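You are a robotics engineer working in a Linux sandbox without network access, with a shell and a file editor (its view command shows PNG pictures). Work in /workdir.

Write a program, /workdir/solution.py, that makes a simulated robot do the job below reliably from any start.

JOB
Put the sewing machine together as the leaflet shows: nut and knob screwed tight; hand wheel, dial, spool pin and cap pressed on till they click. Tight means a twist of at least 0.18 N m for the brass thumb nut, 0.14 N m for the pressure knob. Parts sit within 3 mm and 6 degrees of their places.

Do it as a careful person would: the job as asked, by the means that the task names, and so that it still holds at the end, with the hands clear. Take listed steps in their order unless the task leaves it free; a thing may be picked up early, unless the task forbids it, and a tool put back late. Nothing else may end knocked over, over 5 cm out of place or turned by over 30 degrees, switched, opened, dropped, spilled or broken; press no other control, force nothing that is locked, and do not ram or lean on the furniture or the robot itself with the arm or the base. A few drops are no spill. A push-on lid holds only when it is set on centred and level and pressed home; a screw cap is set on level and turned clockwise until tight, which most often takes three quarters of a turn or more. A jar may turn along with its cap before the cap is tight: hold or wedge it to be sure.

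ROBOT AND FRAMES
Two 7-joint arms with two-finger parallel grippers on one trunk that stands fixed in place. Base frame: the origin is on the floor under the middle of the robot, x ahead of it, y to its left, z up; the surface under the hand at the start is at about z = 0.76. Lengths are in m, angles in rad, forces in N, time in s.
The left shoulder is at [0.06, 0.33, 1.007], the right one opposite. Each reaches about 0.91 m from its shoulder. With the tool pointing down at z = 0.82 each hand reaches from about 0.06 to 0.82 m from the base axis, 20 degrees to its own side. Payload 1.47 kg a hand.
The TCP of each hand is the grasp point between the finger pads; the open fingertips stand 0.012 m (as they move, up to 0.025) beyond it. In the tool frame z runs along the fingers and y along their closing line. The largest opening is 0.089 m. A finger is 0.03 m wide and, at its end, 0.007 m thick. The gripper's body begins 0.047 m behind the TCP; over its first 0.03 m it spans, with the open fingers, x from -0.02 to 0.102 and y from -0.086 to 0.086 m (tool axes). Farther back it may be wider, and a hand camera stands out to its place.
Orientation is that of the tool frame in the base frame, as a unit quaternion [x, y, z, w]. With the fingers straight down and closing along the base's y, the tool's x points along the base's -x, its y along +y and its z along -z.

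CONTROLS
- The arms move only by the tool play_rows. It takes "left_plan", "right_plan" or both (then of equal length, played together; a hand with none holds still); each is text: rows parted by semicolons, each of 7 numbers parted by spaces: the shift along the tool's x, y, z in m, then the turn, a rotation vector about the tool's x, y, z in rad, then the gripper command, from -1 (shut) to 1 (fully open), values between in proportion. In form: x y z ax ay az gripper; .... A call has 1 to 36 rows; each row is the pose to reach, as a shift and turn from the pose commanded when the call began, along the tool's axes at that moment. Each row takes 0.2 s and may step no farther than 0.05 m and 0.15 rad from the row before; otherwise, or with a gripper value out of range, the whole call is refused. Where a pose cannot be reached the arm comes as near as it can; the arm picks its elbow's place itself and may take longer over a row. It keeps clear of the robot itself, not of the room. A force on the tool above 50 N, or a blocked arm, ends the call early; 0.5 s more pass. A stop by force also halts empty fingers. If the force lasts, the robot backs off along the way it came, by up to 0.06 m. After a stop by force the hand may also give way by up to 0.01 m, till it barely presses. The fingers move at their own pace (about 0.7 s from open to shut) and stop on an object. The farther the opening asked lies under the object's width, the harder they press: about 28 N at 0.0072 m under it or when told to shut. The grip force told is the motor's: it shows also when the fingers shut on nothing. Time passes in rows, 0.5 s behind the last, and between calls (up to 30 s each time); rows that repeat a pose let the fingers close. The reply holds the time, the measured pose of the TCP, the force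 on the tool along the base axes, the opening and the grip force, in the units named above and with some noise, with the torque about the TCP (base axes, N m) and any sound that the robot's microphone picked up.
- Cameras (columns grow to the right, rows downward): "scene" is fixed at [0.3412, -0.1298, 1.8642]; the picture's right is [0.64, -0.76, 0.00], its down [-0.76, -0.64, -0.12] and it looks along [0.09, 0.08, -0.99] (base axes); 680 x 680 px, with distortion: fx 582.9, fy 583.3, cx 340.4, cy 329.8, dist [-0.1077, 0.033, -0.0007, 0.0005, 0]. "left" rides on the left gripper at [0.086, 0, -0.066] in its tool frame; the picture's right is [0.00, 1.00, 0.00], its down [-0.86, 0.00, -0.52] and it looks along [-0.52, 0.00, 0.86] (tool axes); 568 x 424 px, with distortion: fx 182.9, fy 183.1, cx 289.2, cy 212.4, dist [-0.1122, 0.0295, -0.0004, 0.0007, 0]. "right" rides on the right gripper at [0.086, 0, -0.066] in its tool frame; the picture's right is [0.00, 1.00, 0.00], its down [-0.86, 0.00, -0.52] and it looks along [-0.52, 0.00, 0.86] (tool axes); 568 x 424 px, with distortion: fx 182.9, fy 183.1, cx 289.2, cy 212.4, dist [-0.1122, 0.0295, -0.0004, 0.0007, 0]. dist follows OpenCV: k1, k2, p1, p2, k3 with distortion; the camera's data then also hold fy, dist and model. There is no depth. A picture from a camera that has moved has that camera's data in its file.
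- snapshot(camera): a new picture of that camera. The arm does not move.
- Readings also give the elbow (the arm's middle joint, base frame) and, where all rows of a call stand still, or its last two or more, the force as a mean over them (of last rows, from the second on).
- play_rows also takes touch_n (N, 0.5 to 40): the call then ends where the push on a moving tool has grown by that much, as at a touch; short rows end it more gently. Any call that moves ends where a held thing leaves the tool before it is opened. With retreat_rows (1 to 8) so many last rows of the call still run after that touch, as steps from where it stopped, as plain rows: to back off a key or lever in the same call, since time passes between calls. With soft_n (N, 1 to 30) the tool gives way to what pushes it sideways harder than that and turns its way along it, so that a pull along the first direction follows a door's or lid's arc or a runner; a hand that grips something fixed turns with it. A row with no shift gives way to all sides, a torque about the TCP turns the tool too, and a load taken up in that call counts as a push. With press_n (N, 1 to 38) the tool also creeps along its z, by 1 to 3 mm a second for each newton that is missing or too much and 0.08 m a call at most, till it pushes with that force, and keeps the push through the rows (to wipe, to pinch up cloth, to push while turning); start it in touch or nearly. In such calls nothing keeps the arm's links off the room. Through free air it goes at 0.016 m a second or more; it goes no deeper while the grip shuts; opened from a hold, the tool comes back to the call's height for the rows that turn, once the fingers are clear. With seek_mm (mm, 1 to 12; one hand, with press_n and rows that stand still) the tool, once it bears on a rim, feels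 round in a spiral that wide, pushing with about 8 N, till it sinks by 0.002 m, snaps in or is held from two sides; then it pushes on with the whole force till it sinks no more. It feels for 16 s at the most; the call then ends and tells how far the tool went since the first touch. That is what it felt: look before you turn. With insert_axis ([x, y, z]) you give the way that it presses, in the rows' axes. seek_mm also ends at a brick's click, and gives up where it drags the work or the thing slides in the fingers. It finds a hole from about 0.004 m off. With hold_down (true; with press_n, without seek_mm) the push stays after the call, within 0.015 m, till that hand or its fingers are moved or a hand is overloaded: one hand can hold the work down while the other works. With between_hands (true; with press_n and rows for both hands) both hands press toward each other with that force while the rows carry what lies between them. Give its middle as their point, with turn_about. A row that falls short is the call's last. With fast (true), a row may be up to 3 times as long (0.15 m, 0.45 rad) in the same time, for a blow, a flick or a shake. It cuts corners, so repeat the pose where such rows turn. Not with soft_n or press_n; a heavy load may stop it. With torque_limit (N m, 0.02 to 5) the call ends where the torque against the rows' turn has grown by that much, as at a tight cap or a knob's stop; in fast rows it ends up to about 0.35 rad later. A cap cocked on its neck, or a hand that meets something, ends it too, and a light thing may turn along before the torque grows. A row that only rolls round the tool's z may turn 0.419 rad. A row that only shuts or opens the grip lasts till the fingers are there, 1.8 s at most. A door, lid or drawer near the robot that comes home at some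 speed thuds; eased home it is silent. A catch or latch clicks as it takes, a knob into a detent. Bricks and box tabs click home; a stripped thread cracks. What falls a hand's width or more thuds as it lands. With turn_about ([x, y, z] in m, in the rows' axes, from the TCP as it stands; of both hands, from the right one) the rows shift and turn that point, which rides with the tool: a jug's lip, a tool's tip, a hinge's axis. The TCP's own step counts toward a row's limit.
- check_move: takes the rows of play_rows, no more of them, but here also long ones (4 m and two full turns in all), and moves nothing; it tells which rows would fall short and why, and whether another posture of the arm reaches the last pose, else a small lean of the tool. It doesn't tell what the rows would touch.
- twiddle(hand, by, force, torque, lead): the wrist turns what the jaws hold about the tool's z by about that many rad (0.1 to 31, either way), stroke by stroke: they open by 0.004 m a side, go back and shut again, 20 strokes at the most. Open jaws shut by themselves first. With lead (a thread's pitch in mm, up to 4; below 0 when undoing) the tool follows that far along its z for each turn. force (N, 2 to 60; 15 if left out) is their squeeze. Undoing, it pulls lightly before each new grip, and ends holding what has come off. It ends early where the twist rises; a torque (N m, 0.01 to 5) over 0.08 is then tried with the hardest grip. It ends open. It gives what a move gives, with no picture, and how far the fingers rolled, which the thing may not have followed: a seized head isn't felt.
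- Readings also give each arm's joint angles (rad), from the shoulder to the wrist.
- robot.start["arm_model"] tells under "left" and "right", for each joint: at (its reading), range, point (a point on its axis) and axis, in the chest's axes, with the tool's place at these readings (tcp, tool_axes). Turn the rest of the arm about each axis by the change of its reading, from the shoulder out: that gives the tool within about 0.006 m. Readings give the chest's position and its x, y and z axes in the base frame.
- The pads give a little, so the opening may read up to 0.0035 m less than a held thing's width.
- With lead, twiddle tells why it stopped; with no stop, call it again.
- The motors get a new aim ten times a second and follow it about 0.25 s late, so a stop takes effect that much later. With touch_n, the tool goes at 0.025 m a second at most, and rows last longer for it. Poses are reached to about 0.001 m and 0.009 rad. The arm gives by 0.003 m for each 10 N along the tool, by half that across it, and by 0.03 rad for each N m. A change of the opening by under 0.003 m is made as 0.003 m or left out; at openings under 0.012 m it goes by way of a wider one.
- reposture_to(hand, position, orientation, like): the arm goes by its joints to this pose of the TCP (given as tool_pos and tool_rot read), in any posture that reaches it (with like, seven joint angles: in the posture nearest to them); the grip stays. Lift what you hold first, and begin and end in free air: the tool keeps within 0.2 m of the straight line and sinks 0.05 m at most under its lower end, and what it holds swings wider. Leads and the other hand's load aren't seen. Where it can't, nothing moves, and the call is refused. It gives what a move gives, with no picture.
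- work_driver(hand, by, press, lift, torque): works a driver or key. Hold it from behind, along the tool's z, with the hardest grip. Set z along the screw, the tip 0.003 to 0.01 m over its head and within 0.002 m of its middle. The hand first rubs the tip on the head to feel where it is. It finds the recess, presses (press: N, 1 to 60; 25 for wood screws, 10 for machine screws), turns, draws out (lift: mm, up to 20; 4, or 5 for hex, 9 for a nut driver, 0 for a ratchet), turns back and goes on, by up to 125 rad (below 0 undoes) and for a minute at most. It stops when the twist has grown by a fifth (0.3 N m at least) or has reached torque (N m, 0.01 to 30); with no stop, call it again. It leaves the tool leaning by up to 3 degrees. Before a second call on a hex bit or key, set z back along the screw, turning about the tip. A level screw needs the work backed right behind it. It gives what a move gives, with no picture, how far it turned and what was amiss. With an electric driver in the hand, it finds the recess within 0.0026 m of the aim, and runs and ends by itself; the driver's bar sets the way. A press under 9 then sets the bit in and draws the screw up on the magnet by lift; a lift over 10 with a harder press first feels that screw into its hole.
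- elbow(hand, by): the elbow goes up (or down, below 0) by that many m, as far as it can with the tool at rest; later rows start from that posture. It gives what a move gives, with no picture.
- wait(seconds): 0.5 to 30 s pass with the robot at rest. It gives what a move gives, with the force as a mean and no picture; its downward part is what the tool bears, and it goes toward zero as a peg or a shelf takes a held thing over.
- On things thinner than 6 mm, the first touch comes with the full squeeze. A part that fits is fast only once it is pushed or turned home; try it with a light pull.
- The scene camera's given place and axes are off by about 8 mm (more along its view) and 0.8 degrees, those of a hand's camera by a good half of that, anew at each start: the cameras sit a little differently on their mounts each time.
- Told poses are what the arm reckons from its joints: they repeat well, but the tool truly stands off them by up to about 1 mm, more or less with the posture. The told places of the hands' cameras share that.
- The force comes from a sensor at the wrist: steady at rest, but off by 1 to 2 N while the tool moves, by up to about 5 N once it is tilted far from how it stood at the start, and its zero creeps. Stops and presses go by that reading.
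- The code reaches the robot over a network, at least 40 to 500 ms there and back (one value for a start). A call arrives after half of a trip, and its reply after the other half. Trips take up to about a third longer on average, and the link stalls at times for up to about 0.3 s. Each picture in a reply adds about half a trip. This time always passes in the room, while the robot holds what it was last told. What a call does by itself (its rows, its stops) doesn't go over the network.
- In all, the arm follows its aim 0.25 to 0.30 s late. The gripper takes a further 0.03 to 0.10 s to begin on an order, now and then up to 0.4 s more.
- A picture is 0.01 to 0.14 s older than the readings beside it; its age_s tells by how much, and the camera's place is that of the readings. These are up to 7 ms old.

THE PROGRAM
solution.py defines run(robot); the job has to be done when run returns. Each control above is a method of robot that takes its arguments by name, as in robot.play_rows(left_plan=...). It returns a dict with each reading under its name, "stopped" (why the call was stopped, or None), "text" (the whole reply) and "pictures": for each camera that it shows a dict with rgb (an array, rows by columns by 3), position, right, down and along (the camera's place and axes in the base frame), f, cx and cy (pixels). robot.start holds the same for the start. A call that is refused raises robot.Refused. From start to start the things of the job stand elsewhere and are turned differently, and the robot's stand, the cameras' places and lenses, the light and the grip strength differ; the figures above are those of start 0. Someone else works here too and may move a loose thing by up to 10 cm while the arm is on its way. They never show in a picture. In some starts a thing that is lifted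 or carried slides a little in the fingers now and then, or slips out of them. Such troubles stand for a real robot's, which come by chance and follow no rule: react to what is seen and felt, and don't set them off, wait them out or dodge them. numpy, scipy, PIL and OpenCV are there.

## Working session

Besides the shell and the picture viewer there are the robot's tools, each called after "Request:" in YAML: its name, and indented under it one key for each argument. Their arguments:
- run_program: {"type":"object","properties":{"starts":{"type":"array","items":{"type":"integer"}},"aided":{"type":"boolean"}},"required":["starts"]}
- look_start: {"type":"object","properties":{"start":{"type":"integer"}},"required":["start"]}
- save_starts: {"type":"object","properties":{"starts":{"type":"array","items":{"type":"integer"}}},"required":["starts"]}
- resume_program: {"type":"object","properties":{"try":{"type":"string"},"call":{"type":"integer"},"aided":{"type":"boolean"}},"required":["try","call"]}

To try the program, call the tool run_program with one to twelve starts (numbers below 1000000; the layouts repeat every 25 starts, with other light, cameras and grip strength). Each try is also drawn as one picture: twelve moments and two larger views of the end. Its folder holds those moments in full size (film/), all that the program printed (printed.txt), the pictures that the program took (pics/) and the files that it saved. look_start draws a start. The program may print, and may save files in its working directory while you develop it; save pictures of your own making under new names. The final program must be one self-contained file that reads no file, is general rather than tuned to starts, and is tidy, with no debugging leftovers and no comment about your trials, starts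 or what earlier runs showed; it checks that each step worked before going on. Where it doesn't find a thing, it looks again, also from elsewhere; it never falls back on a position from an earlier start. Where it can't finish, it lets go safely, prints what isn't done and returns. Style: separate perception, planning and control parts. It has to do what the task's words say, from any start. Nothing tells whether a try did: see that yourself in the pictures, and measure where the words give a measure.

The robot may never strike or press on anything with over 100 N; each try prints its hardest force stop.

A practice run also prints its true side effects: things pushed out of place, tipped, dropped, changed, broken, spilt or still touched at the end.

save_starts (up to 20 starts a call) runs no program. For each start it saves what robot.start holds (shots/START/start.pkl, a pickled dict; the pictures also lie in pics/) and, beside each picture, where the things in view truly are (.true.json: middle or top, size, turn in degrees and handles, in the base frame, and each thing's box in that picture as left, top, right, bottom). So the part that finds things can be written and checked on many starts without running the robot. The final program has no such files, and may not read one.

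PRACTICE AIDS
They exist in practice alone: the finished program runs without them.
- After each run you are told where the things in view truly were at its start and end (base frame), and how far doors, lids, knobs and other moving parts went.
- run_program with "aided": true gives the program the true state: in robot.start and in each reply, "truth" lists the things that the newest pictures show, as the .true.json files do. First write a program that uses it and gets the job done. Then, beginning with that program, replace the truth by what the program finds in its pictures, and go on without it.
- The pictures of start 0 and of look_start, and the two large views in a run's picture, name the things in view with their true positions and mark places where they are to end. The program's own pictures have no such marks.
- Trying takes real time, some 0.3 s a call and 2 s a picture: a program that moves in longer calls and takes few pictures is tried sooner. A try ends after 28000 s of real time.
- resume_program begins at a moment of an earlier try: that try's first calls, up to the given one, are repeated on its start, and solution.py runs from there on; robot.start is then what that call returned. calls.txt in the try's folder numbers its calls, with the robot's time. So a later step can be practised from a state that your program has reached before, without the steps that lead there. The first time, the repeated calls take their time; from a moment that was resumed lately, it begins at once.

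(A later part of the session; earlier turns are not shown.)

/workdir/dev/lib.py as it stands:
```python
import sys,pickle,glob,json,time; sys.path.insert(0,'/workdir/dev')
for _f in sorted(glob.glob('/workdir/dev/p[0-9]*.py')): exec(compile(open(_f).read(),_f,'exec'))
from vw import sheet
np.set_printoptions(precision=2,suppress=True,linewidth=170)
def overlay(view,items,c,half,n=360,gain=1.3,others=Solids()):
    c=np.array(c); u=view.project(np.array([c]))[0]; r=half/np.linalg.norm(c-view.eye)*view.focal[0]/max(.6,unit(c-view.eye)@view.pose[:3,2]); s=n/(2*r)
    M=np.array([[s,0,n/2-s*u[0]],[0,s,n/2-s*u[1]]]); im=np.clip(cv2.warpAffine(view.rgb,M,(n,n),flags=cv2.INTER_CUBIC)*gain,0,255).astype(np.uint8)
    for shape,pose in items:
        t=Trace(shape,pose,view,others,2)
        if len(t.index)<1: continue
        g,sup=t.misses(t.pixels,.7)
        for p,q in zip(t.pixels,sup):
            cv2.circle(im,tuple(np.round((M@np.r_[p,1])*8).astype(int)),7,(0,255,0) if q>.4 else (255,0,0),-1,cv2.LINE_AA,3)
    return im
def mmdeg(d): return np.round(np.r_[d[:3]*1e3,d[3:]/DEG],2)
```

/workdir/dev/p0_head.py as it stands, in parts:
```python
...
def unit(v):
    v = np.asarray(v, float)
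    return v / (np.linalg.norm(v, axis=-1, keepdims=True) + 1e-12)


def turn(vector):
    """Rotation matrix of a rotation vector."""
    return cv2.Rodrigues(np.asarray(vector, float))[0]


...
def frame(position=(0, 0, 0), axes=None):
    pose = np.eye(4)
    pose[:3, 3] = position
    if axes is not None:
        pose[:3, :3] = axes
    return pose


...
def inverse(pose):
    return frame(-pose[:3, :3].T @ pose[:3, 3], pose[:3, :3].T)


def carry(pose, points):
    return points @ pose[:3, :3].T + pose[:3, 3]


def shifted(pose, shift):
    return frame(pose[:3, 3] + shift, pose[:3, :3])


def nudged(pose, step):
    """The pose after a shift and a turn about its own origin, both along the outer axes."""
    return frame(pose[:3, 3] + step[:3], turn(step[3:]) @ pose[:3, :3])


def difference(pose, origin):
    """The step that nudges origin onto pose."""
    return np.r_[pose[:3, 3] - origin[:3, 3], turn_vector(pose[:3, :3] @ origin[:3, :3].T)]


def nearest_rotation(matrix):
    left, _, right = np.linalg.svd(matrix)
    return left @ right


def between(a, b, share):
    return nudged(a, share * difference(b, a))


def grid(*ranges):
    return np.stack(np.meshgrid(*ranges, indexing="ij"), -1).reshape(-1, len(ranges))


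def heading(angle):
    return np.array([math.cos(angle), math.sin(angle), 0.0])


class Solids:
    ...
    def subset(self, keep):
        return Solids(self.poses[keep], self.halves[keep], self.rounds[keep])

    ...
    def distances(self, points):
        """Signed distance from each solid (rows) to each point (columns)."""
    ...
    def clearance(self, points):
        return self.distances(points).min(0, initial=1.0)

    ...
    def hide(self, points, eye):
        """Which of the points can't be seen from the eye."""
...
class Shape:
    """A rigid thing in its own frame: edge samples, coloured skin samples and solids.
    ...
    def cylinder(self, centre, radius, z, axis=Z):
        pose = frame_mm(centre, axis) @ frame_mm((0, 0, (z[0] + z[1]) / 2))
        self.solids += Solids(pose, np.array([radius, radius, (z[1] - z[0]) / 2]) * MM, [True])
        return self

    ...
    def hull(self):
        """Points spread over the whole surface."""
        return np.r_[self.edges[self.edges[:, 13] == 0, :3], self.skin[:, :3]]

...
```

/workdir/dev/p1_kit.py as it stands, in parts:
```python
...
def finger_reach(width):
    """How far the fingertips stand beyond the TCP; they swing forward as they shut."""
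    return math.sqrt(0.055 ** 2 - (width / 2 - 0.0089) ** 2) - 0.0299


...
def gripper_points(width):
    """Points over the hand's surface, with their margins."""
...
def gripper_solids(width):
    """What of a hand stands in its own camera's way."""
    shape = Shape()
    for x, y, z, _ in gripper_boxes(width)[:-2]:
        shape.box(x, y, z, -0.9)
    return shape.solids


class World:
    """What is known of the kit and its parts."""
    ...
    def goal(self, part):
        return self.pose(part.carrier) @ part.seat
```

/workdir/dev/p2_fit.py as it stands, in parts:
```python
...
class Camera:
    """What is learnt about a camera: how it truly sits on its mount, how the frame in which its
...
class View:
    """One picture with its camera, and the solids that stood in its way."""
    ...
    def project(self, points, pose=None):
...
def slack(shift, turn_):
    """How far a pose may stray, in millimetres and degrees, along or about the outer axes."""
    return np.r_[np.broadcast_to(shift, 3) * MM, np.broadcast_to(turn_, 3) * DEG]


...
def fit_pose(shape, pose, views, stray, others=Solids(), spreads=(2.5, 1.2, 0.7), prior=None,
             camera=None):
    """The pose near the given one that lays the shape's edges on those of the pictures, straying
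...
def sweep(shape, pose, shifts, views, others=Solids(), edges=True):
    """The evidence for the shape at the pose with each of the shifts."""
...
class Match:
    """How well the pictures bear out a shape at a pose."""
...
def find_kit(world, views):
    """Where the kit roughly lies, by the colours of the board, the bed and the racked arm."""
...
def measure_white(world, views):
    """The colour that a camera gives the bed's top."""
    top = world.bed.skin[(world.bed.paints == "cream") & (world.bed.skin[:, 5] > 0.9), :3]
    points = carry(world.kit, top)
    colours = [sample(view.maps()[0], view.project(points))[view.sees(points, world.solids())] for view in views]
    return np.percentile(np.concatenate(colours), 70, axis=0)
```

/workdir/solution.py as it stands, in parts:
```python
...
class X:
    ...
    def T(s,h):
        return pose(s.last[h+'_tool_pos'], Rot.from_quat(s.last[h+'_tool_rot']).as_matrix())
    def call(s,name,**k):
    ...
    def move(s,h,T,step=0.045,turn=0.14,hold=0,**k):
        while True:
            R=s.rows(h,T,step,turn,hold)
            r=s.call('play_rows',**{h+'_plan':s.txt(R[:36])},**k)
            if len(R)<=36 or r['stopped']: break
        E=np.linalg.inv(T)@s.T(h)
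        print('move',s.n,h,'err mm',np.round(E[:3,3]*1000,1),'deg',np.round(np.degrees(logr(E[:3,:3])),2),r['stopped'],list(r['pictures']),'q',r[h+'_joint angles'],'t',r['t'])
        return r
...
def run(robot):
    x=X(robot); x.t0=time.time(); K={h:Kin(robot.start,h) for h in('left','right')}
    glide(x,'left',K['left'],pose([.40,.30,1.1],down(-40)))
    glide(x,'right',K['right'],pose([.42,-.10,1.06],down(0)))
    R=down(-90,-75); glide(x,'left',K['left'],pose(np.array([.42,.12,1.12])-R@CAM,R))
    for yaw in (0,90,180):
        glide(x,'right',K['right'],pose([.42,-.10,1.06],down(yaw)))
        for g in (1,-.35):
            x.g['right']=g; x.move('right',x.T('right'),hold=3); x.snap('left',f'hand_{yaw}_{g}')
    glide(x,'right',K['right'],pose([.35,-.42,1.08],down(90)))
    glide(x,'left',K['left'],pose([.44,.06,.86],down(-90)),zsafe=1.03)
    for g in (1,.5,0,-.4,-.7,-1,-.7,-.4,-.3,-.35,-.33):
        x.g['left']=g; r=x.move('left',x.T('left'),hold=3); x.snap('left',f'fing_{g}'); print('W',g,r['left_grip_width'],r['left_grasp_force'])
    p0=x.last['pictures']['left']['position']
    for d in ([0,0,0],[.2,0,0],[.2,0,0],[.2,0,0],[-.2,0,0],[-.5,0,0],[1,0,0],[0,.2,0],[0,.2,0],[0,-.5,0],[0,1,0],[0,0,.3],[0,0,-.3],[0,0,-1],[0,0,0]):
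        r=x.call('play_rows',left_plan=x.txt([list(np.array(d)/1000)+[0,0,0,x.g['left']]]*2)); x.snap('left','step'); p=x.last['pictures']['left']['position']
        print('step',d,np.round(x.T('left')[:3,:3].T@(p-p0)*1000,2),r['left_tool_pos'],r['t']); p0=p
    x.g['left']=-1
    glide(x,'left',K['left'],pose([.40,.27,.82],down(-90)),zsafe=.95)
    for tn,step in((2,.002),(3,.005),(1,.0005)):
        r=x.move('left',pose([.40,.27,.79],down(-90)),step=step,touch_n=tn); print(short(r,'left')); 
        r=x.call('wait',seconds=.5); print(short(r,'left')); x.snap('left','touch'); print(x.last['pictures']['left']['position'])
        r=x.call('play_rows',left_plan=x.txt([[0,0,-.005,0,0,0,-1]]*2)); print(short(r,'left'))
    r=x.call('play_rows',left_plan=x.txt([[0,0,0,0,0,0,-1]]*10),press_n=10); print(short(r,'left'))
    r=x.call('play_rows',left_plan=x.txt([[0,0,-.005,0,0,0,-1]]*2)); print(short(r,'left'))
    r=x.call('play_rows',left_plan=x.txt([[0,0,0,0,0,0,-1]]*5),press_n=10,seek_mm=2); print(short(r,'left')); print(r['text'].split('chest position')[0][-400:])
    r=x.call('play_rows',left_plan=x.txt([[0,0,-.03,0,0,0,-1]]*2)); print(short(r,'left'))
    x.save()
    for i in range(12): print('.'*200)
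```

```bash
cd /workdir/dev; cat > p3_plan.py <<'E'


# =============================================================================
# 3. Planning
# =============================================================================

DOWN = np.diag([-1.0, 1.0, -1.0])


def pointing_down(yaw=0.0, pitch=0.0):
    return turn(Z * yaw) @ DOWN @ turn(Y * pitch)


def excess(value, limit, scale):
    return np.square(np.maximum(value - limit, 0) / scale)


class Kinematics:
    """One arm's joints.  All methods work on many postures at once."""

    FREE = [0, 1, 3, 4, 5, 6]
    FULL_STRETCH = 0.643

    def __init__(self, start, side):
        model = start["arm_model"][side]
        chest = frame(start["chest position"], nearest_rotation(np.transpose(start["chest axes"])))
        self.zero, self.limits = np.array(model["at"]), np.array(model["range"])
        self.points = carry(chest, np.array(model["point"]))
        self.axes = unit(model["axis"]) @ chest[:3, :3].T
        self.tool = chest @ frame(model["tcp"], nearest_rotation(np.transpose(model["tool_axes"])))
        self.shoulder = self.points[1]

    def forward(self, joints):
        """Tool poses, and a point and the direction of each joint's axis."""
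        poses = np.tile(np.eye(4), (len(joints), 1, 1))
        points, axes = np.zeros((2, len(joints), 7, 3))
        for i, (point, axis) in enumerate(zip(self.points, self.axes)):
            points[:, i] = poses[:, :3, :3] @ point + poses[:, :3, 3]
            axes[:, i] = poses[:, :3, :3] @ axis
            skew = np.zeros((4, 4))
            skew[:3, :3] = np.cross(np.eye(3), axis)
            skew[:3, 3] = -np.cross(axis, point)
            angle = (joints[:, i] - self.zero[i])[:, None, None]
            poses = poses @ (np.eye(4) + np.sin(angle) * skew + (1 - np.cos(angle)) * (skew @ skew))
        return poses @ self.tool, points, axes

    def solve(self, poses):
        """Elbow-up postures for the tool poses, and how awkward each is (inf: out of reach)."""
        joints = np.tile([0, -0.2, 0, 1.8, 0, 1.2, 0], (len(poses), 1))
        away = poses[:, :3, 3] - 0.2 * poses[:, :3, 2] - self.shoulder
        joints[:, 0] = np.arctan2(away[:, 1], away[:, 0]) * np.sign(self.axes[0, 2])
        tools, _, axes = self.forward(joints)
        sense = dot(axes[:, 6], tools[:, :3, 2])
        twist = tools[:, :3, :3].transpose(0, 2, 1) @ poses[:, :3, :3]
        joints[:, 6] = sense * np.arctan2(twist[:, 1, 0] - twist[:, 0, 1], twist[:, 0, 0] + twist[:, 1, 1])
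        for _ in range(24):
            tools, points, axes = self.forward(joints)
            swing = np.cross(tools[:, :3, :3], poses[:, :3, :3], axis=1).sum(-1) / 2
            miss = np.c_[poses[:, :3, 3] - tools[:, :3, 3], 0.3 * swing]
            effect = np.concatenate([np.cross(axes, tools[:, None, :3, 3] - points), 0.3 * axes], 2)[:, self.FREE]
            step = np.linalg.solve(effect @ effect.transpose(0, 2, 1) + 2e-4 * np.eye(6), effect @ miss[..., None])[..., 0]
            joints[:, self.FREE] += step / np.maximum(1, np.abs(step).max(1, keepdims=True) / 0.4)
            joints[:, 6] = (joints[:, 6] + math.pi) % (2 * math.pi) - math.pi
        stretch = np.linalg.norm(points[:, 5] - self.shoulder, axis=1)
        spare = np.minimum(joints - self.limits[:, 0], self.limits[:, 1] - joints)
        strain = (excess(stretch, 0.58, 0.035) + excess(-spare[:, 6], -0.7, 0.3) + excess(-spare[:, 3], -0.3, 0.2)
                  + np.square(joints[:, 4] / 1.2) + excess(-np.abs(joints[:, 5]), -0.4, 0.3))
        reached = (np.linalg.norm(miss, axis=1) < MM) & (spare.min(1) > 0.04) & (stretch < self.FULL_STRETCH)
        return joints, np.where(reached, strain, np.inf)

    def forearm_room(self, joints, solids):
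        """The least gap between the solids and the wrist or forearm in these postures."""
        _, points, _ = self.forward(joints)
        elbow, wrist = points[:, 3], points[:, 5]
        line = wrist + np.linspace(0, 1, 7)[:, None, None] * (elbow - wrist)
        return solids.clearance(np.concatenate([*line, points[:, 6]])).min() - 0.075


def room(solids, tool, width, load=None):
    """The least gap between the solids and the hand at this opening, or the points that it carries."""
    points, margins = gripper_points(round(width / MM))
    solids = solids.near(carry(tool, np.array([0.02, 0, -0.08])), 0.19)if load is None else solids
    gap = (solids.clearance(carry(tool, points)) - margins).min()
    return gap if load is None else min(gap, solids.clearance(carry(tool, load)).min())


def raised(pose, height):
    return shifted(pose, Z * max(height - pose[2, 3], 0))


def line_between(a, b, step=0.012):
    gap = difference(b, a)
    count = math.ceil(max(np.linalg.norm(gap[:3]), 0.2 * np.linalg.norm(gap[3:])) / step + 1e-6)
    return [between(a, b, (i + 1) / count) for i in range(count)]


def swing_between(kinematics, a, joints_a, b, joints_b):
    """The tool's poses and the postures as the joints run evenly from one posture to another."""
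    count = max(2, math.ceil(np.abs(joints_b - joints_a).max() / 0.025))
    shares = np.linspace(0, 1, count + 1)
    joints = joints_a + shares[:, None] * (joints_b - joints_a)
    tools = kinematics.forward(joints)[0]
    first, last = difference(a, tools[0]), difference(b, tools[-1])
    return [nudged(tool, first + share * (last - first)) for tool, share in zip(tools, shares)][1:], joints


def plan_route(hand, goal, solids):
    """Legs of a clear way from where the hand is to the goal: up, across and down.  None if
    there is no such way."""
    start, kinematics, width = hand.aim, hand.kinematics, hand.width
    load = None if hand.load is None else carry(hand.grip, hand.load.hull[::1 + len(hand.load.hull) // 500])
    wanted = min(0.015, 0.75 * min(room(solids, end, width, load) for end in (start, goal)))
    lowest = min(start[2, 3], goal[2, 3])
    heights = np.unique(np.r_[lowest + np.arange(0, 0.42, 0.03), start[2, 3], goal[2, 3]])
    ends = [np.array([raised(end, height) for height in heights[heights >= end[2, 3]]]) for end in (start, goal)]
    (joints_a, strain_a), (joints_b, strain_b) = (kinematics.solve(poses) for poses in ends)
    joints_a[0], strain_a[0] = hand.joints, 0.0
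    joints_a[:, 6] += 2 * math.pi * np.round((hand.joints[6] - joints_a[:, 6]) / (2 * math.pi))
    for poses, strain in zip(ends, (strain_a, strain_b)):
        strain[np.cumsum(np.isinf(strain)) > 0] = np.inf
    pairs = [(i, j) for i in np.flatnonzero(np.isfinite(strain_a)) for j in np.flatnonzero(np.isfinite(strain_b))]

    def detour(pair):
        a, b = ends[0][pair[0]][2, 3], ends[1][pair[1]][2, 3]
        return a + b + 0.9 * abs(a - b)

    def clear(poses, gap):
        order = np.argsort(np.arange(len(poses)) * 0.618 % 1)
        return all(room(solids, poses[i], width, load) > gap for i in order)

    for i, j in sorted(pairs, key=detour):
        a, b = ends[0][i], ends[1][j]
        across, joints = swing_between(kinematics, a, joints_a[i], b, joints_b[j])
        near = np.linalg.norm(a[:3, 3] - b[:3, 3]) < 0.03
        if clear(across, wanted if near or i == 0 or j == 0 else max(wanted, 0.012)):
            up, down = line_between(start, a), line_between(b, goal)
            if clear(up + down, min(wanted, 0.002)) and kinematics.forearm_room(joints[::4], hand.reachable(solids)) > 0:
                return [up] * (i > 0) + [across] + [down] * (j > 0)
    return None


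def viewpoints(hand, target, solids, distances, earlier=(), yaws=None, hiders=None):
    """Tool poses from which the hand's camera sees the target, best first: near, easy to get
    to, and from other sides than the earlier eyes."""
    sides = [Z] + [math.cos(lean) * Z + math.sin(lean) * heading(angle)
                   for lean in (20 * DEG, 38 * DEG, 55 * DEG) for angle in np.arange(12) * 30 * DEG]
    yaws = np.arange(16) * 22.5 * DEG if yaws is None else yaws
    turns = np.array([pointing_down(yaw, pitch * DEG) for yaw in yaws for pitch in (-18, 0, 18)])
    eyes = target + np.concatenate([distance * np.array(sides) for distance in distances])
    eyes = eyes[~(solids if hiders is None else hiders).hide(eyes, target)]
    eye, axes = (values[index] for values, index in zip((eyes, turns), grid(range(len(eyes)), range(len(turns))).T))
    ray = np.einsum("nji,nj->ni", axes @ LENS[:3, :3], target - eye)
    across, down = ray[:, 0] / np.maximum(ray[:, 2], MM), ray[:, 1] / np.maximum(ray[:, 2], MM)
    cost = (2 * np.log(np.linalg.norm(ray, axis=1) / distances[0]) / math.log(1.5) + across ** 2
            + 2 * (down + 0.25) ** 2 + 0.3 * (axes[:, 2, 2] > -0.99))
    for other in earlier:
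        cost += 4 * np.exp(-np.sum(np.square(unit(eye - target) - unit(other - target)), 1) / 0.3)
    tools = np.tile(np.eye(4), (len(eye), 1, 1))
    tools[:, :3, :3], tools[:, :3, 3] = axes, eye - axes @ LENS[:3, 3]
    cost += np.where((np.abs(across) < 0.8) & (down > -0.75) & (down < 0.1), 0, np.inf)
    order = np.argsort(cost)[:np.isfinite(cost).sum()]
    for batch in np.split(order, range(400, len(order), 400)):
        joints, strain = hand.kinematics.solve(tools[batch])
        total = cost[batch] + strain + 0.4 * np.abs(joints - hand.joints).max(1)
        for i in np.argsort(total)[:np.isfinite(total).sum()]:
            if room(solids, tools[batch[i]], hand.width) > 0.012:
                yield tools[batch[i]]


def way_out(tool):
    """The direction nearest to straight up in which open fingers slide off what is between them."""
    return unit(Z - tool[2, 1] * tool[:3, 1])


@functools.lru_cache(maxsize=None)
def holds_of(part):
    """The ways to hold a part: the tool's poses in its frame, their widths, and their costs."""
    rows = []
    for grip in part.grips:
        balance = carry(inverse(grip.frame), part.balance)
        for yaw, pitch in grid([0] if part.round else [0, math.pi], np.arange(-180, 180, 7.5) * DEG):
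            axes = pointing_down(yaw, pitch)
            x, _, z = (grip.patch @ axes).T
            middle = np.clip(balance @ axes[:, 0], x.min() - 4 * MM, x.max() + 4 * MM)
            for centre, tip in grid(middle + MM * np.array([0, 4, -4, 8, -8, 12, -12, 17, -17, 26, -26]),
                                    z.min() + MM * np.array([2, 2.6, 3.2, 4, 5, 6, 7.5, 9, 11, 14, 18, 24, 30, 38])):
                touch = (np.clip((14.5 * MM - np.abs(x - centre)) / (2 * MM), 0, 1)
                         * np.clip((tip - z) / (1.5 * MM), 0, 1) * (z > tip - 37 * MM))
                if touch.max() < 1:
                    continue
                mean = np.array([touch @ x, 0, touch @ z]) / touch.sum()
                span = math.sqrt(12 * (touch @ ((x - mean[0]) ** 2 + (z - mean[2]) ** 2)) / touch.sum())
                lever = np.linalg.norm((axes @ mean - balance)[:2]) if part.radius > 0.05 else 0.0
                cost = ((5 * MM / (span + 0.5 * MM)) ** 2 + ((mean[0] - centre) / (12 * MM)) ** 2
                        + (lever / (18 * MM)) ** 2 + (2 * MM / (tip - mean[2])) ** 2)
                if cost < 5:
                    origin = axes @ [centre, 0, tip - finger_reach(grip.width)]
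                    rows.append((grip.frame @ frame(origin, axes), grip.width, cost))
    return [np.array(column) for column in zip(*rows)]


def crowding(gap):
    return np.where(gap > 0.3 * MM, np.square(1.2 * MM / np.maximum(gap, 0.3 * MM)), np.inf)


class Station:
    """A place where a part is taken or let go, with all the poses in which it is the same there.

    spare: how far each finger stands off the part when open; stroke: the way that the part
    travels straight there, seen from the station.
    """

    STEEPEST = 68 * DEG

    def __init__(self, part, poses, solids, spare, stroke, penalties=0.0):
        self.part, self.poses, self.spare, self.stroke = part, poses, spare, stroke
        self.solids = solids.near(poses[0][:3, 3], 0.4)
        holds, self.widths, _ = holds_of(part)
        self.tools = poses[None] @ holds[:, None]
        lean = np.arccos(np.clip(-self.tools[..., 2, 2], -1, 1))
        self.rough = np.where(lean < self.STEEPEST, np.square(lean / (32 * DEG)), np.inf) + penalties
        self.exact = {}

    def narrow(self, wanted):
        """Rules out the holds that aren't wanted, and those with a fingertip in something."""
        self.rough[~wanted] = np.inf
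        hold, turn_ = np.nonzero(np.isfinite(self.rough))
        tools, gaps = self.tools[hold, turn_], np.ones(len(hold))
        tips = np.array([finger_reach(width) for width in self.widths])[hold]
        near = self.solids.near(carry(self.poses[0], self.part.middle), self.part.radius + 0.03)
        for x, side, out in grid([-15 * MM, 0, 15 * MM], [-1, 1], [0, self.spare + 7 * MM]):
            corner = np.c_[np.full(len(hold), x), side * (self.widths[hold] / 2 + out), tips, np.ones(len(hold))]
            gaps = np.minimum(gaps, near.clearance((tools @ corner[..., None])[:, :3, 0]))
        self.tip_cost = np.full(self.rough.shape, np.inf)
        self.tip_cost[hold, turn_] = crowding(gaps)
        return np.isfinite(self.tip_cost).any(1)

    def strains(self, hand, wanted):
        """How awkward each pose is for a hand."""
        strains = np.full(self.rough.shape, np.inf)
        index = np.nonzero(np.isfinite(self.tip_cost) & wanted[:, None])
        tools = self.tools[index]
        if len(tools):
            keys = np.c_[np.round(tools[:, :3, 3] / 0.025), np.round(tools[:, :3, :2] * 5).reshape(-1, 6)]
            _, first, kind = np.unique(keys, axis=0, return_index=True, return_inverse=True)
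            ends = np.r_[tools[first], frame(self.stroke) @ tools[first]]
            strains[index] = hand.kinematics.solve(ends)[1].reshape(2, -1).max(0)[kind.ravel()]
        return strains

    def gap(self, hold, turn_, spare=None):
        tool, width = self.tools[hold, turn_], self.widths[hold]
        opening = min(width + 2 * (spare or self.spare), FULL_OPENING)
        stands = [(tool, opening), (tool, width), (shifted(tool, self.stroke / 2), width),
                  (shifted(tool, way_out(tool) * 0.015), opening), (shifted(tool, self.stroke), width)]
        gap = 1.0
        for pose, opening in stands:
            gap = min(gap, room(self.solids, pose, opening)) if gap > 0 else gap
        return gap

    def best(self, hand, hold, strains, limit):
        """The cost and the number of the best pose for this hold, if it costs under the limit."""
        base = self.rough[hold] + strains[hold]
        bounds, best = base + self.tip_cost[hold], (limit, None)
        for turn_ in np.argsort(bounds):
            if bounds[turn_] >= best[0]:
                break
            if (hold, turn_) not in self.exact:
                self.exact[hold, turn_] = max(crowding(self.gap(hold, turn_)), self.tip_cost[hold, turn_])
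            cost, tool = base[turn_] + self.exact[hold, turn_], self.tools[hold, turn_]
            if cost < best[0] and hand.can_reach([tool, shifted(tool, self.stroke)], self.solids):
                best = (cost, turn_)
        return best

    def opening(self, hold, turn_, most):
        """The widest opening, up to that much on each side, that leaves room."""
        needed = min(self.gap(hold, turn_), 2.5 * MM) - 0.1 * MM
        spares = [spare for spare in np.arange(most, self.spare, -MM) if self.gap(hold, turn_, spare) > needed]
        return min(self.widths[hold] + 2 * max(spares, default=self.spare), FULL_OPENING)


class Transfer:
    """A planned move of a part: the hand, its hold, and the part's poses at both ends."""

    def __init__(self, hand, hold, cost, source, source_turn, target, target_turn):
        self.hand, self.cost = hand, cost
        self.hold, self.width = holds_of(source.part)[0][hold], source.widths[hold]
        self.start, self.end = source.poses[source_turn], target.poses[target_turn]
        self.take_opening = source.opening(hold, source_turn, 7 * MM)
        self.leave_opening = target.opening(hold, target_turn, 4 * MM)


def plan_transfer(part, source, target, hands, coaxial=False, shunned=()):
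    """The best way to take the part from one station to the other; None if there is none.
    coaxial: the tool has to stand on the part's axis.  shunned: tool poses that came to nothing."""
    holds, widths, costs = holds_of(part)
    wanted = np.isfinite(source.rough).any(1) & np.isfinite(target.rough).any(1)
    if coaxial:
        wanted &= (holds[:, 2, 2] < -0.9999) & (np.abs(holds[:, 0, 3]) < 0.3 * MM)
    for station in (source, target):
        for tool in shunned:
            station.rough += 6 * (np.abs(station.tools - tool).max((2, 3)) < 0.3)
        wanted &= station.narrow(wanted)
    options = []
    for hand, surcharge in hands:
        strains = [station.strains(hand, wanted) for station in (source, target)]
        bounds = [(station.rough + station.tip_cost + strain).min(1) for station, strain in zip((source, target), strains)]
        totals = costs + surcharge + bounds[0] + bounds[1]
        options += [(totals[hold], hand, hold, costs[hold] + surcharge, bounds[1][hold], strains)
                    for hold in np.flatnonzero(np.isfinite(totals))]
    least, choice = 45.0, None
    for bound, hand, hold, cost, target_bound, strains in sorted(options, key=lambda option: option[0]):
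        if bound > least - 0.15:
            break
        own_gap = room(part.shape.solids, holds[hold], widths[hold] + 4 * MM)
        if own_gap < 0.9 * MM:
            continue
        taking, source_turn = source.best(hand, hold, strains[0], least - cost - target_bound)
        if source_turn is not None:
            leaving, target_turn = target.best(hand, hold, strains[1], least - cost - taking)
            if target_turn is not None:
                least = cost + taking + leaving
                choice = (hand, hold, least, source, source_turn, target, target_turn)
    return choice and Transfer(*choice)


def same_poses(part, pose):
    """All poses in which the part would lie as it does in this one."""
    poses = pose @ part.spins
    return np.r_[poses, poses @ part.flip] if part.flips else poses


def tidy_pose(part, pose):
    """The same pose; for a round part, spun so that its y is level and its better end is up."""
    if part.flips and pose[2, 2] < -0.01:
        pose = pose @ part.flip
    if not part.round:
        return pose
    axis = pose[:3, 2]
    level = unit(np.cross(Z, axis)) if abs(axis[2]) < 0.998 else unit(Y - axis[1] * axis)
    return frame(pose[:3, 3], np.c_[np.cross(level, axis), level, axis])
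E
cat > p4_ctrl.py <<'E'


# =============================================================================
# 4. Control
# =============================================================================

class Trouble(Exception):
    """A step did not go as planned."""


class Hand:
    """One arm with its gripper and camera.  `pose` is where the tool is, `aim` where it was
    last sent; `load` is the part that it holds and `grip` that part's pose in the tool frame."""

    def __init__(self, robot, side):
        self.robot, self.side = robot, side
        self.kinematics = Kinematics(robot.start, side)
        self.camera = Camera()
        self.load = self.grip = None
        self.command = 1.0
        self.offset = np.zeros(3)
        self._read(robot.start)
        self.first_view = self._view(robot.start, 1.0)
        self.aim = self.pose

    @property
    def pose(self):
        return self.camera.base @ self.told

    def _read(self, reply):
        side = self.side
        self.told = frame(reply[side + "_tool_pos"] + self.offset,
                          Rotation.from_quat(reply[side + "_tool_rot"]).as_matrix())
        self.joints = np.array(reply[side + "_joint angles"])
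        self.width = max(reply[side + "_grip_width"], 0.0)
        self.force = np.array(reply.get(side + "_mean force", reply[side + "_force"]))
        self.reply = reply
        return reply

    def _view(self, reply, trust):
        """A picture also tells the tool's pose, more finely than the readings do."""
        view = View(reply["pictures"][self.side], self.camera, gripper_solids(round(self.width / MM)))
        told = view.told @ inverse(LENS)
        self.offset = self.offset + trust * (told[:3, 3] - self.told[:3, 3])
        self.told = told
        return view

    def look(self):
        return self._view(self.robot.snapshot(camera=self.side), 0.2)

    def reachable(self, solids):
        """Those of the solids that the forearm has to mind: all but the arm's own foot."""
        return solids.subset(solids.distances(self.kinematics.shoulder[None])[:, 0] > 0)

    def can_reach(self, poses, solids):
        joints, strain = self.kinematics.solve(np.array(poses))
        return np.isfinite(strain).all() and self.kinematics.forearm_room(joints, self.reachable(solids)) > 0

    def play(self, poses, **options):
        """Runs through the poses, a row each.  Tells whether the call was stopped on the way."""
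        poses = list(poses)
        while poses:
            rows = [difference(inverse(self.aim) @ pose, np.eye(4)) for pose in poses[:36]]
            rows = rows[:next((i for i, row in enumerate(rows) if np.linalg.norm(row[3:]) > 1.9), 36)]
            plan = ";".join(" ".join(f"{value:.5f}" for value in (*row, self.command)) for row in rows)
            reply = self._read(self.robot.play_rows(**{self.side + "_plan": plan}, **options))
            self.aim, poses = poses[len(rows) - 1], poses[len(rows):]
            lag = difference(self.aim, self.pose)
            astray = np.linalg.norm(lag[:3]) > 2.5 * MM or np.linalg.norm(lag[3:]) > 1.5 * DEG
            if reply["stopped"] or astray or options.keys() & {"press_n", "soft_n"}:
                self.aim = self.pose
                if reply["stopped"] or poses:
                    return True
        return False

    def follow(self, legs, pace=1.0):
        """Moves along the legs of a route, gently at the ends of each."""
        rows, last = [], self.aim
        for leg in legs:
            dense = [pose for a, b in zip([last] + leg, leg) for pose in line_between(a, b, 0.003)]
            steps = np.array([difference(b, a) for a, b in zip([last] + dense, dense)])
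            times = np.cumsum(np.maximum(np.linalg.norm(steps[:, :3], axis=1) / 0.04,
                                         np.linalg.norm(steps[:, 3:], axis=1) / 0.108)) / pace
            ease = [mark for mark in (0.3,) if mark < times[-1] / 2]
            count = math.ceil(times[-1] - sum(ease))
            marks = np.r_[ease, np.linspace(sum(ease), times[-1], count + 1)[1:]]
            marks = np.r_[marks[:-1], [times[-1] - 0.12] * int(times[-1] > 0.5), times[-1]]
            rows += [dense[i] for i in np.minimum(np.searchsorted(times, marks), len(dense) - 1)]
            last = leg[-1]
        stopped = self.play(rows + [last])
        if stopped or np.linalg.norm(self.pose[:3, 3] - last[:3, 3]) > 4 * MM:
            raise Trouble(f"the {self.side} hand did not get where it was sent")

    def go(self, goal, solids):
        legs = plan_route(self, goal, solids)
        if legs is None:
            raise Trouble(f"the {self.side} hand has no clear way")
        self.follow(legs, 1.0 if self.load is None else 0.7)

    def move(self, goal, pace=0.5):
        """A short, straight move in free air."""
        self.follow([[goal]], pace)

    def feel(self, goal, touch=3.0, step=4 * MM, **options):
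        """Moves straight toward the goal till something is touched.  Tells whether it was."""
        return self.play(line_between(self.aim, goal, step), touch_n=touch, **options)

    def open(self, width):
        self.command = float(np.clip(2 * width / FULL_OPENING - 1, -1, 1))
        self.play([self.aim] * 2)

    def shut(self):
        self.command = -1.0
        self.play([self.aim] * 3)
E
cat > p5_job.py <<'E'


# =============================================================================
# 5. The job
# =============================================================================

class Assembler:
    """Carries out the leaflet."""

    def __init__(self, robot):
        self.robot = robot
        self.world = World()
        self.hands = [Hand(robot, side) for side in HANDS]
        self.active = None
        self.survey_views = []
        feet = Shape()
        for hand in self.hands:
            feet.cylinder((*hand.kinematics.shoulder[:2] / MM, 0), 80, (600, 1080))
        self.feet = self.world.robot = feet.solids

    def headroom(self):
        """The world's solids, and the space in which unseen things may stand."""
        unseen = Shape().box((-300, 340), (-520, 520), (0, 38))
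        unseen.box((340, 800), (-900, 900), (0, 300))
        for side in (-1, 1):
            unseen.box((-250, 800), sorted((560 * side, 900 * side)), (0, 300))
        return self.world.solids() + unseen.solids.at(self.world.kit)

    def park(self, hand):
        shoulder = hand.kinematics.shoulder
        rest = frame(shoulder + [0.27, 0.25 * shoulder[1], 0.13], pointing_down(-np.sign(shoulder[1]) * math.pi / 2))
        self.world.robot = self.feet
        hand.go(rest, self.world.solids())
        self.world.robot = self.feet + Shape().box((-60, 120), (-90, 90), (-330, 30)).solids.at(rest)

    def use(self, hand):
        """Gets the other hand out of this one's way."""
        if hand is not self.active:
            self.park(next(other for other in self.hands if other is not hand))
            self.active = hand

    def look_at(self, hand, target, distances, earlier=(), yaws=None, ignoring=()):
        """A picture of the target from the best place that the hand can get to."""
        self.use(hand)
        solids = self.headroom()
        eyes = [view.eye for view in earlier]
        for _, tool in zip(range(4), viewpoints(hand, target, solids, distances, eyes, yaws, self.world.solids(*ignoring))):
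            try:
                hand.go(tool, solids if room(solids, hand.aim, hand.width) > 0.005 else self.world.solids())
                return hand.look()
            except Trouble as trouble:
                debug("look", trouble)
        return None

    def find_bed(self):
        world, arm = self.world, self.world.parts["machine arm"]
        scene = View(self.robot.start["pictures"]["scene"], Camera())
        world.kit, _ = find_kit(world, [scene] + [hand.first_view for hand in self.hands])
        arm.pose = world.kit @ arm.rack
        for hand in self.hands:
            self.calibrate(hand, hand is self.hands[0])

    def calibrate(self, hand, leading):
        """Learns how the hand's camera sits from pictures of the bed taken all round, and the
        bed's height from a light touch."""
        world, camera = self.world, hand.camera
        well = np.array([-0.008, 0.06, BED_HEIGHT])
        views = [self.look_at(hand, carry(world.kit, well), (0.24, 0.3))]
        if leading:
            shifts = grid(*[np.arange(-36, 37, 3) * MM] * 2, [0])
            turned = [nudged(world.kit, slack(0, (0, 0, angle))) for angle in np.arange(-7.5, 8, 1.5)]
            scores = np.array([sweep(world.bed, pose, shifts, views) for pose in turned])
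            best = np.unravel_index(scores.argmax(), scores.shape)
            world.kit = fit_pose(world.bed, shifted(turned[best[0]], shifts[best[1]]), views, slack(3, (0.1, 0.1, 2)))
            for part in world.parts.values():
                if part.rack is not None:
                    part.pose = world.kit @ part.rack
        for yaw in np.sign(hand.kinematics.shoulder[1]) * np.array([20, -50, -120, -190, -260]) * DEG:
            view = self.look_at(hand, carry(world.kit, well), (0.15, 0.18, 0.22), views[1:], yaw + np.array([0, -15, 15]) * DEG)
            views += [view] if view else []
        others = world.solids("bed")
        bed = fit_pose(world.bed, world.kit, views, slack(5, (0.1, 0.1, 2)), others, (5, 4, 3, 2, 1.2, 0.8), camera=camera)
        debug("cal0", hand.side, bed[:3, 3] / MM, mmdeg(difference(camera.mount, np.eye(4))))
        bed = shifted(bed, Z * self.touch_bed(hand, bed))
        bed = fit_pose(world.bed, bed, views, slack((5, 5, 0.02), (0.1, 0.1, 2)), others, (2, 1.2, 0.8, 0.7), camera=camera)
        if leading:
            world.kit = bed
        else:
            camera.base = frame(world.kit[:3, 3] - bed[:3, 3])
            hand.aim = camera.base @ hand.aim
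        camera.white = measure_white(world, views)
        match = Match(world.bed, world.kit, views, others)
        debug("cal1", hand.side, mmdeg(difference(bed, np.eye(4))), mmdeg(difference(camera.mount, np.eye(4))), match.edges, match.paint, camera.white)
        self.survey_views += views

    def touch_bed(self, hand, bed):
        """How far the bed's top lies above its place in that pose, by the fingertips."""
        spot = carry(bed, np.array([-0.02, 0.01, BED_HEIGHT + finger_reach(0)]))
        solids = self.world.solids()
        tools = np.array([frame(spot + Z * 0.015, pointing_down(yaw)) for yaw in np.arange(16) * 22.5 * DEG])
        joints, strain = hand.kinematics.solve(tools)
        cost = strain + 0.4 * np.abs(joints - hand.joints).max(1) + [100 * (room(solids, tool, 0) < 0.012) for tool in tools]
        above = tools[cost.argmin()]
        hand.open(0.001)
        hand.go(above, solids)
        if not hand.feel(shifted(above, -Z * 0.025), 2.0, 2 * MM):
            raise Trouble("the bed was not felt")
        height = hand.pose[2, 3] - spot[2]
        hand.move(shifted(above, Z * 0.04), 1.0)
        hand.open(FULL_OPENING)
        return height
E
cat > q_collect.py <<'E'


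def debug(*a):
    print(*[np.round(x, 2) if isinstance(x, (float, np.ndarray)) else x for x in a], flush=True)
def mmdeg(d): return np.round(np.r_[d[:3]*1e3,d[3:]/DEG],2)
import pickle, time
LOG=[]
_look=Hand.look
def _l(self):
    r=self.robot.snapshot(camera=self.side); v=self._view(r,.2)
    LOG.append(dict(side=self.side,picture=r['pictures'][self.side],width=self.width,tag=TAG[0],truth=r.get('truth'),aim=self.aim,pose=self.pose))
    print('  pic',len(LOG)-1,TAG[0],self.side,'land',mmdeg(difference(self.pose,self.aim)),'q',np.round(self.joints,1),'t',self.reply['t'],round(time.process_time()))
    return v
Hand.look=_l
TAG=['cal']
def run(robot):
    np.set_printoptions(precision=2,suppress=True,linewidth=170)
    a=Assembler(robot); w=a.world
    try:
        a.find_bed()
        for hand in a.hands[::-1]:
            s=np.sign(hand.kinematics.shoulder[1]); TAG[0]='survey'
            for x,y in((-.15,.08),(-.15,.33),(.13,.36),(.15,.14)):
                a.look_at(hand,carry(w.kit,np.array([x,y*s,.02])),(.22,.26),ignoring=list(w.parts))
            things={}
            for tr in [robot.start.get('truth')]+[d['truth'] for d in LOG]:
                if isinstance(tr,dict): tr=[t for v in tr.values() for t in (v['things'] if isinstance(v,dict) else v if isinstance(v,list) else [])]
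                for t in tr or []: things[(t['name'],round(t['centre'][0],2),round(t['centre'][1],2))]=t
            for t in things.values():
                c=np.array(t['centre'])
                if t['name'] in('machine arm','needle bar','spool pin','hand wheel','tension dial','felt pad') or ((c[1]-w.kit[1,3]*.5)*s<0): continue
                if t['name'] in('needle plate','top cover') and t['tilt']<2: continue
                TAG[0]=t['name']+' %.3f %.3f'%(c[0],c[1]); vs=[]
                for k in range(3):
                    v=a.look_at(hand,c+Z*.01,(.125,.15,.18,.22),vs,ignoring=['top cover','needle plate'])
                    if v: vs.append(v)
    finally:
        pickle.dump(dict(log=LOG,kit=w.kit,cams={h.side:vars(h.camera) for h in a.hands},start=robot.start),open('log.pkl','wb'))
        for i in range(3): print('.'*900)
E
cat > build.sh <<'E'
#!/bin/bash
cd /workdir/dev; cat p[0-9]*.py "$@" > ../solution.py; python -m py_compile ../solution.py && wc -l ../solution.py
E
chmod +x build.sh; ./build.sh q_collect.py
cat > fake.py <<'E'
"""kinematic stand-in for the robot (planning tests only)"""
class Fake:
    class Refused(Exception): pass
    def __init__(s,n):
        s.start=pickle.load(open(f'/workdir/shots/{n}/start.pkl','rb')); s.last=dict(s.start); s.K={h:Kinematics(s.start,h) for h in HANDS}
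        s.T={h:frame(s.start[h+'_tool_pos'],Rotation.from_quat(s.start[h+'_tool_rot']).as_matrix()) for h in HANDS}; s.t=0; s.calls=0
        s.things=json.load(open(f'/workdir/shots/{n}/pics/000_scene.true.json'))['things']
        for c in HANDS:
            for t in json.load(open(f'/workdir/shots/{n}/pics/000_{c}.true.json'))['things']:
                if not any(t['centre']==u['centre'] for u in s.things): s.things.append(t)
        T=[t for t in s.things if t['name']=='machine arm'][0]['centre']; s.kit=frame([T[0]-.133,T[1]+.001,.769])
    def play_rows(s,**k):
        h=[h for h in HANDS if h+'_plan' in k][0]; R=np.array([[float(x) for x in r.split()] for r in k[h+'_plan'].split(';')])
        assert 1<=len(R)<=36
        D=np.diff(np.r_[np.zeros((1,7)),R],axis=0); assert np.linalg.norm(D[:,:3],axis=1).max()<=.05,D; assert np.linalg.norm(D[:,3:6],axis=1).max()<=.15,np.linalg.norm(D[:,3:6],axis=1)
        s.T[h]=s.T[h]@frame(R[-1,:3],turn(R[-1,3:6])); s.t+=.2*len(R)+.5; s.calls+=1
        q,st=s.K[h].solve(s.T[h][None])
        s.last.update({h+'_tool_pos':s.T[h][:3,3].tolist(),h+'_tool_rot':Rotation.from_matrix(s.T[h][:3,:3]).as_quat(),h+'_joint angles':q[0],h+'_grip_width':(R[-1,6]+1)*.0445,'stopped':'touch' if 'touch_n' in k else None,'t':s.t})
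        return dict(s.last)
    def snapshot(s,camera):
        p=dict(s.start['pictures'][camera])
        if camera in HANDS: C=s.T[camera]@LENS; p.update(position=C[:3,3],right=C[:3,0],down=C[:3,1],along=C[:3,2])
        return {'pictures':{camera:p}}
E
cat > /tmp/k2.py <<'E'
exec(open('/workdir/dev/lib.py').read()); exec(open('/workdir/dev/fake.py').read())
def debug(*a): print(*a)
for n in (3,2,16):
    r=Fake(n); a=Assembler(r); w=a.world; w.kit=r.kit
    for p in w.parts.values():
        if p.rack is not None: p.pose=w.kit@p.rack
    t=time.time()
    for hand in a.hands:
        well=carry(w.kit,np.array([-0.008, 0.06, BED_HEIGHT])); vs=[a.look_at(hand,well,(.24,.3))]
        for yaw in np.sign(hand.kinematics.shoulder[1]) * np.array([20, -50, -120, -190, -260]) * DEG:
            v=a.look_at(hand,well,(.15,.18,.22),vs[1:],yaw + np.array([0, -15, 15]) * DEG)
            print(n,hand.side,None if v is None else ((v.eye-well)*1e3,hand.joints,v.project(well)),round(r.t),round(time.time()-t,1))
            if v: vs.append(v)
        a.touch_bed(hand,w.kit)
        s=np.sign(hand.kinematics.shoulder[1])
        for x,y in((-.15,.08),(-.15,.33),(.13,.36),(.15,.14)):
            c=carry(w.kit,np.array([x,y*s,.02])); v=a.look_at(hand,c,(.22,.26),ignoring=list(w.parts))
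            print('  sv',None if v is None else ((v.eye-c)*1e3,hand.joints,v.project(c)),round(r.t),round(time.time()-t,1))
E
python /tmp/k2.py 2>&1 | sed 's/array//g' | cut -c1-170 | head -40
```

```text
1549 ../solution.py
Traceback (most recent call last):
  File "/tmp/k2.py", line 9, in <module>
    well=carry(w.kit,np.([-0.008, 0.06, BED_HEIGHT])); vs=[a.look_at(hand,well,(.24,.3))]
                                                                ~~~~~~~~~^^^^^^^^^^^^^^^^^^^^
  File "/workdir/dev/p5_job.py", line 44, in look_at
    self.use(hand)
    ~~~~~~~~^^^^^^
  File "/workdir/dev/p5_job.py", line 39, in use
    self.park(next(other for other in self.hands if other is not hand))
    ~~~~~~~~~^^^^^^^^^^^^^^^^^^^^^^^^^^^^^^^^^^^^^^^^^^^^^^^^^^^^^^^^^^
  File "/workdir/dev/p5_job.py", line 33, in park
    hand.go(rest, self.world.solids())
    ~~~~~~~^^^^^^^^^^^^^^^^^^^^^^^^^^^
  File "/workdir/dev/p4_ctrl.py", line 95, in go
    legs = plan_route(self, goal, solids)
  File "/workdir/dev/p3_plan.py", line 138, in plan_route
    return [up] * (i > 0) + [across] + [down] * (j > 0)
           ~~~~~^~~~~~~~~
TypeError: can't multiply sequence by non-int of type 'numpy.bool'
```

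```bash
cd /workdir/dev; sed -i 's/return \[up\] \* (i > 0) + \[across\] + \[down\] \* (j > 0)/return [leg for leg, used in ((up, i > 0), (across, True), (down, j > 0)) if used]/; s/0.19)if load/0.19) if load/' p3_plan.py; python /tmp/k2.py 2>&1 | sed 's/array//g' | cut -c1-170 | head -48
```

```text
3 left (([-43.05, -25.3 , 140.85]), ([ 0.56,  0.2 ,  0.  ,  2.05, -0.  ,  0.9 , -2.23]), ([300.11, 174.05])) 14 0.4
3 left (([  1.26, 123.33,  86.16]), ([0.47, 0.11, 0.  , 2.33, 0.42, 0.49, 2.13]), ([220.97, 222.53])) 26 0.8
3 left (([ 93.69,   0.44, 118.  ]), ([ 0.67,  0.33,  0.  ,  1.93, -0.  ,  0.88,  1.45]), ([202.79, 207.04])) 30 0.9
3 left (([ 47.55, -79.56, 117.91]), ([ 0.76,  0.18,  0.  ,  2.14, -0.  ,  0.82,  0.59]), ([195.52, 199.88])) 34 1.1
3 left (([ -60.08, -105.97,   85.81]), ([ 0.79,  0.18,  0.  ,  2.14, -0.27,  1.05, -0.7 ]), ([223.85, 221.94])) 40 1.4
  sv (([-37.23, -65.16, 206.76]), ([ 0.76, -0.29,  0.  ,  2.45,  0.  ,  0.98, -1.6 ]), ([305.96, 174.25])) 50 1.6
  sv (([-37.23, -65.16, 206.76]), ([ 0.02, -0.69,  0.  ,  2.75,  0.  ,  1.09, -2.34]), ([305.96, 174.24])) 52 1.7
  sv (([-37.23, -65.15, 206.76]), ([-0.1 ,  0.11,  0.  ,  2.03,  0.  ,  1.01, -1.68]), ([257.21, 168.4 ])) 55 1.8
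  sv (([-64.77, -37.62, 206.76]), ([ 0.3 ,  0.35,  0.  ,  1.69,  0.  ,  1.1 , -2.06]), ([272.92, 174.25])) 57 1.9
3 right (([-44.53,  26.21, 140.59]), ([ 0.73,  0.36,  0.  ,  1.83,  0.  ,  0.96, -1.81]), ([294.29, 177.2 ])) 78 2.4
3 right (([ -0.09, -91.76, 117.71]), ([0.71, 0.28, 0.  , 2.01, 0.24, 0.57, 2.53]), ([338.79, 167.79])) 89 2.7
3 right (([ 92.23,   0.62, 117.63]), ([0.82, 0.67, 0.  , 1.4 , 0.  , 1.07, 1.86]), ([401.97, 181.41])) 93 2.9
3 right (([ 61.24, 107.04,  85.56]), ([0.85, 0.71, 0.  , 1.32, 0.13, 1.41, 0.38]), ([384.89, 213.92])) 97 3.1
3 right (([-61.63, 107.  ,  85.74]), ([ 0.95,  0.46,  0.  ,  1.73, -0.22,  1.2 , -0.6 ]), ([356.  , 223.39])) 101 3.3
  sv (([ 37.67,  65.29, 206.62]), ([ 0.68, -0.31,  0.  ,  2.47, -0.  ,  0.98, -0.89]), ([256.82, 168.55])) 112 3.6
  sv (([ 65.21,  37.74, 206.62]), ([ 0.02, -0.88,  0.  ,  2.84, -0.  ,  1.18, -0.37]), ([297.58, 176.11])) 115 3.7
  sv (([  0.05,  75.36, 206.62]), ([-0.07,  0.12,  0.  ,  2.01, -0.  ,  1.01, -1.25]), ([313.77, 172.07])) 118 3.8
  sv (([ 37.67,  65.28, 206.63]), ([ 0.31,  0.39,  0.  ,  1.64, -0.  ,  1.11, -0.87]), ([280.91, 176.15])) 120 3.9
2 left (([-51.24,  -1.19, 141.43]), ([ 0.52,  0.67,  0.  ,  1.33,  0.  ,  1.14, -2.01]), ([253.65, 166.02])) 14 0.3
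2 left (([  0.14, 121.62,  86.42]), ([0.49, 0.63, 0.  , 1.56, 0.29, 0.72, 2.3 ]), ([222.81, 220.78])) 25 0.7
2 left (([ 44.49,  24.46, 141.53]), ([0.66, 0.75, 0.  , 1.21, 0.  , 1.19, 1.45]), ([271.29, 173.32])) 28 0.9
2 left (([ 46.26, -81.2 , 118.92]), ([0.69, 0.74, 0.  , 1.29, 0.  , 1.11, 0.25]), ([220.27, 217.55])) 32 1.0
2 left (([ -61.31, -107.66,   86.65]), ([ 0.76,  0.74,  0.  ,  1.27, -0.19,  1.39, -0.58]), ([181.53, 208.31])) 37 1.2
  sv (([ 37.61, -65.45, 206.78]), ([ 0.7 ,  0.21,  0.  ,  1.9 ,  0.  ,  1.04, -0.48]), ([297.39, 176.2 ])) 49 1.5
  sv (([ 65.15, -37.91, 206.77]), ([ 0.27, -0.2 ,  0.  ,  2.37,  0.  ,  0.97, -0.12]), ([280.68, 176.08])) 52 1.6
  sv (([ -0.02, -75.53, 206.78]), ([ 0.14,  0.54,  0.  ,  1.4 ,  0.  ,  1.19, -0.65]), ([242.28, 158.56])) 54 1.7
  sv (([ -0.02,  -0.28, 220.04]), ([ 0.33,  0.62,  0.  ,  1.4 ,  0.18,  0.84, -0.56]), ([289.02, 170.09])) 56 1.8
2 right (([-43.87,  25.13, 140.81]), ([ 0.44,  0.6 ,  0.  ,  1.46, -0.  ,  1.09, -2.09]), ([295.21, 175.28])) 72 2.2
2 right (([  0.41, -92.97, 118.24]), ([0.41, 0.52, 0.  , 1.64, 0.3 , 0.77, 2.23]), ([340.18, 168.6 ])) 84 2.6
2 right (([ 92.88,  -0.73, 118.09]), ([ 0.55,  0.8 ,  0.  ,  1.18, -0.  ,  1.16,  1.34]), ([375.12, 206.64])) 88 2.8
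2 right (([ 46.8 ,  79.3 , 117.96]), ([ 0.62,  0.58,  0.  ,  1.55, -0.  ,  1.01,  0.45]), ([383.26, 199.02])) 91 3.0
2 right (([-60.77, 105.82,  85.75]), ([ 0.64,  0.56,  0.  ,  1.58, -0.29,  1.19, -0.88]), ([355.59, 221.85])) 95 3.2
  sv (([ 37.7 ,  65.12, 206.79]), ([ 0.33, -0.11,  0.  ,  2.28,  0.  ,  0.97, -0.85]), ([280.84, 175.99])) 106 3.4
  sv (([ 65.24,  37.58, 206.79]), ([-0.25, -0.21,  0.  ,  2.38,  0.  ,  0.97, -0.64]), ([297.44, 176.03])) 108 3.5
  sv (([  0.07,  75.2 , 206.79]), ([-0.19,  0.57,  0.  ,  1.37,  0.  ,  1.2 , -0.97]), ([335.95, 158.36])) 111 3.7
  sv (([-37.55,  65.12, 206.79]), ([ 0.12,  0.58,  0.  ,  1.35,  0.  ,  1.21, -1.06]), ([342.43, 151.89])) 113 3.8
16 left (([-42.86, -25.66, 140.94]), ([ 0.25,  0.46,  0.  ,  1.67, -0.  ,  1.01, -2.28]), ([284.65, 174.66])) 18 0.4
16 left (([  1.52, 122.94,  86.14]), ([0.17, 0.44, 0.  , 1.84, 0.4 , 0.72, 1.89]), ([220.62, 221.95])) 28 0.8
16 left (([ 93.92,   0.08, 118.23]), ([ 0.38,  0.59,  0.  ,  1.53, -0.  ,  1.02,  1.17]), ([202.07, 206.89])) 32 0.9
16 left (([ 47.78, -79.92, 118.16]), ([ 0.44,  0.39,  0.  ,  1.85, -0.  ,  0.9 ,  0.27]), ([195.22, 200.36])) 37 1.1
16 left (([ -59.81, -106.37,   85.95]), ([ 0.46,  0.36,  0.  ,  1.89, -0.34,  1.03, -1.  ]), ([224.56, 222.18])) 42 1.3
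  sv (([  0.39, -75.29, 206.74]), ([ 0.33, -0.01,  0.  ,  2.17, -0.  ,  0.98, -1.64]), ([314.09, 171.85])) 52 1.6
  sv (([  0.38, -75.29, 206.75]), ([-0.27, -0.15,  0.  ,  2.32, -0.  ,  0.97, -1.84]), ([289.53, 176.55])) 55 1.7
  sv (([  0.38, -75.29, 206.74]), ([-0.19,  0.57,  0.  ,  1.36, -0.  ,  1.21, -0.97]), ([242.68, 158.66])) 58 1.8
  sv (([-37.24, -65.21, 206.74]), ([ 0.12,  0.59,  0.  ,  1.34, -0.  ,  1.22, -1.06]), ([236.3 , 152.13])) 60 1.9
16 right (([-122.6 ,    0.21,   85.74]), ([ 0.81,  0.76,  0.  ,  1.31, -0.35,  0.97, -1.8 ]), ([341.96, 225.83])) 78 2.4
16 right (([-45.92, -79.81, 117.84]), ([0.72, 0.8 , 0.  , 1.19, 0.16, 0.87, 2.64]), ([279.37, 176.12])) 90 2.8
16 right (([  0.25, -92.19, 117.82]), ([0.77, 0.77, 0.  , 1.23, 0.  , 1.14, 1.55]), ([203.25, 205.71])) 93 3.0
```

```bash
cd /workdir/dev; python - <<'E'
s=open('p5_job.py').read()
s=s.replace('''        for yaw in np.sign(hand.kinematics.shoulder[1]) * np.array([20, -50, -120, -190, -260]) * DEG:
''','''        outward = carry(world.kit, well) - hand.kinematics.shoulder
        side = np.sign(np.cross(outward, hand.pose[:3, 0])[2])
        for yaw in math.atan2(-outward[1], -outward[0]) + side * np.array([130, 65, 0, -65, -130]) * DEG:
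''')
open('p5_job.py','w').write(s)
E
./build.sh q_collect.py
```

```text
1551 ../solution.py
```

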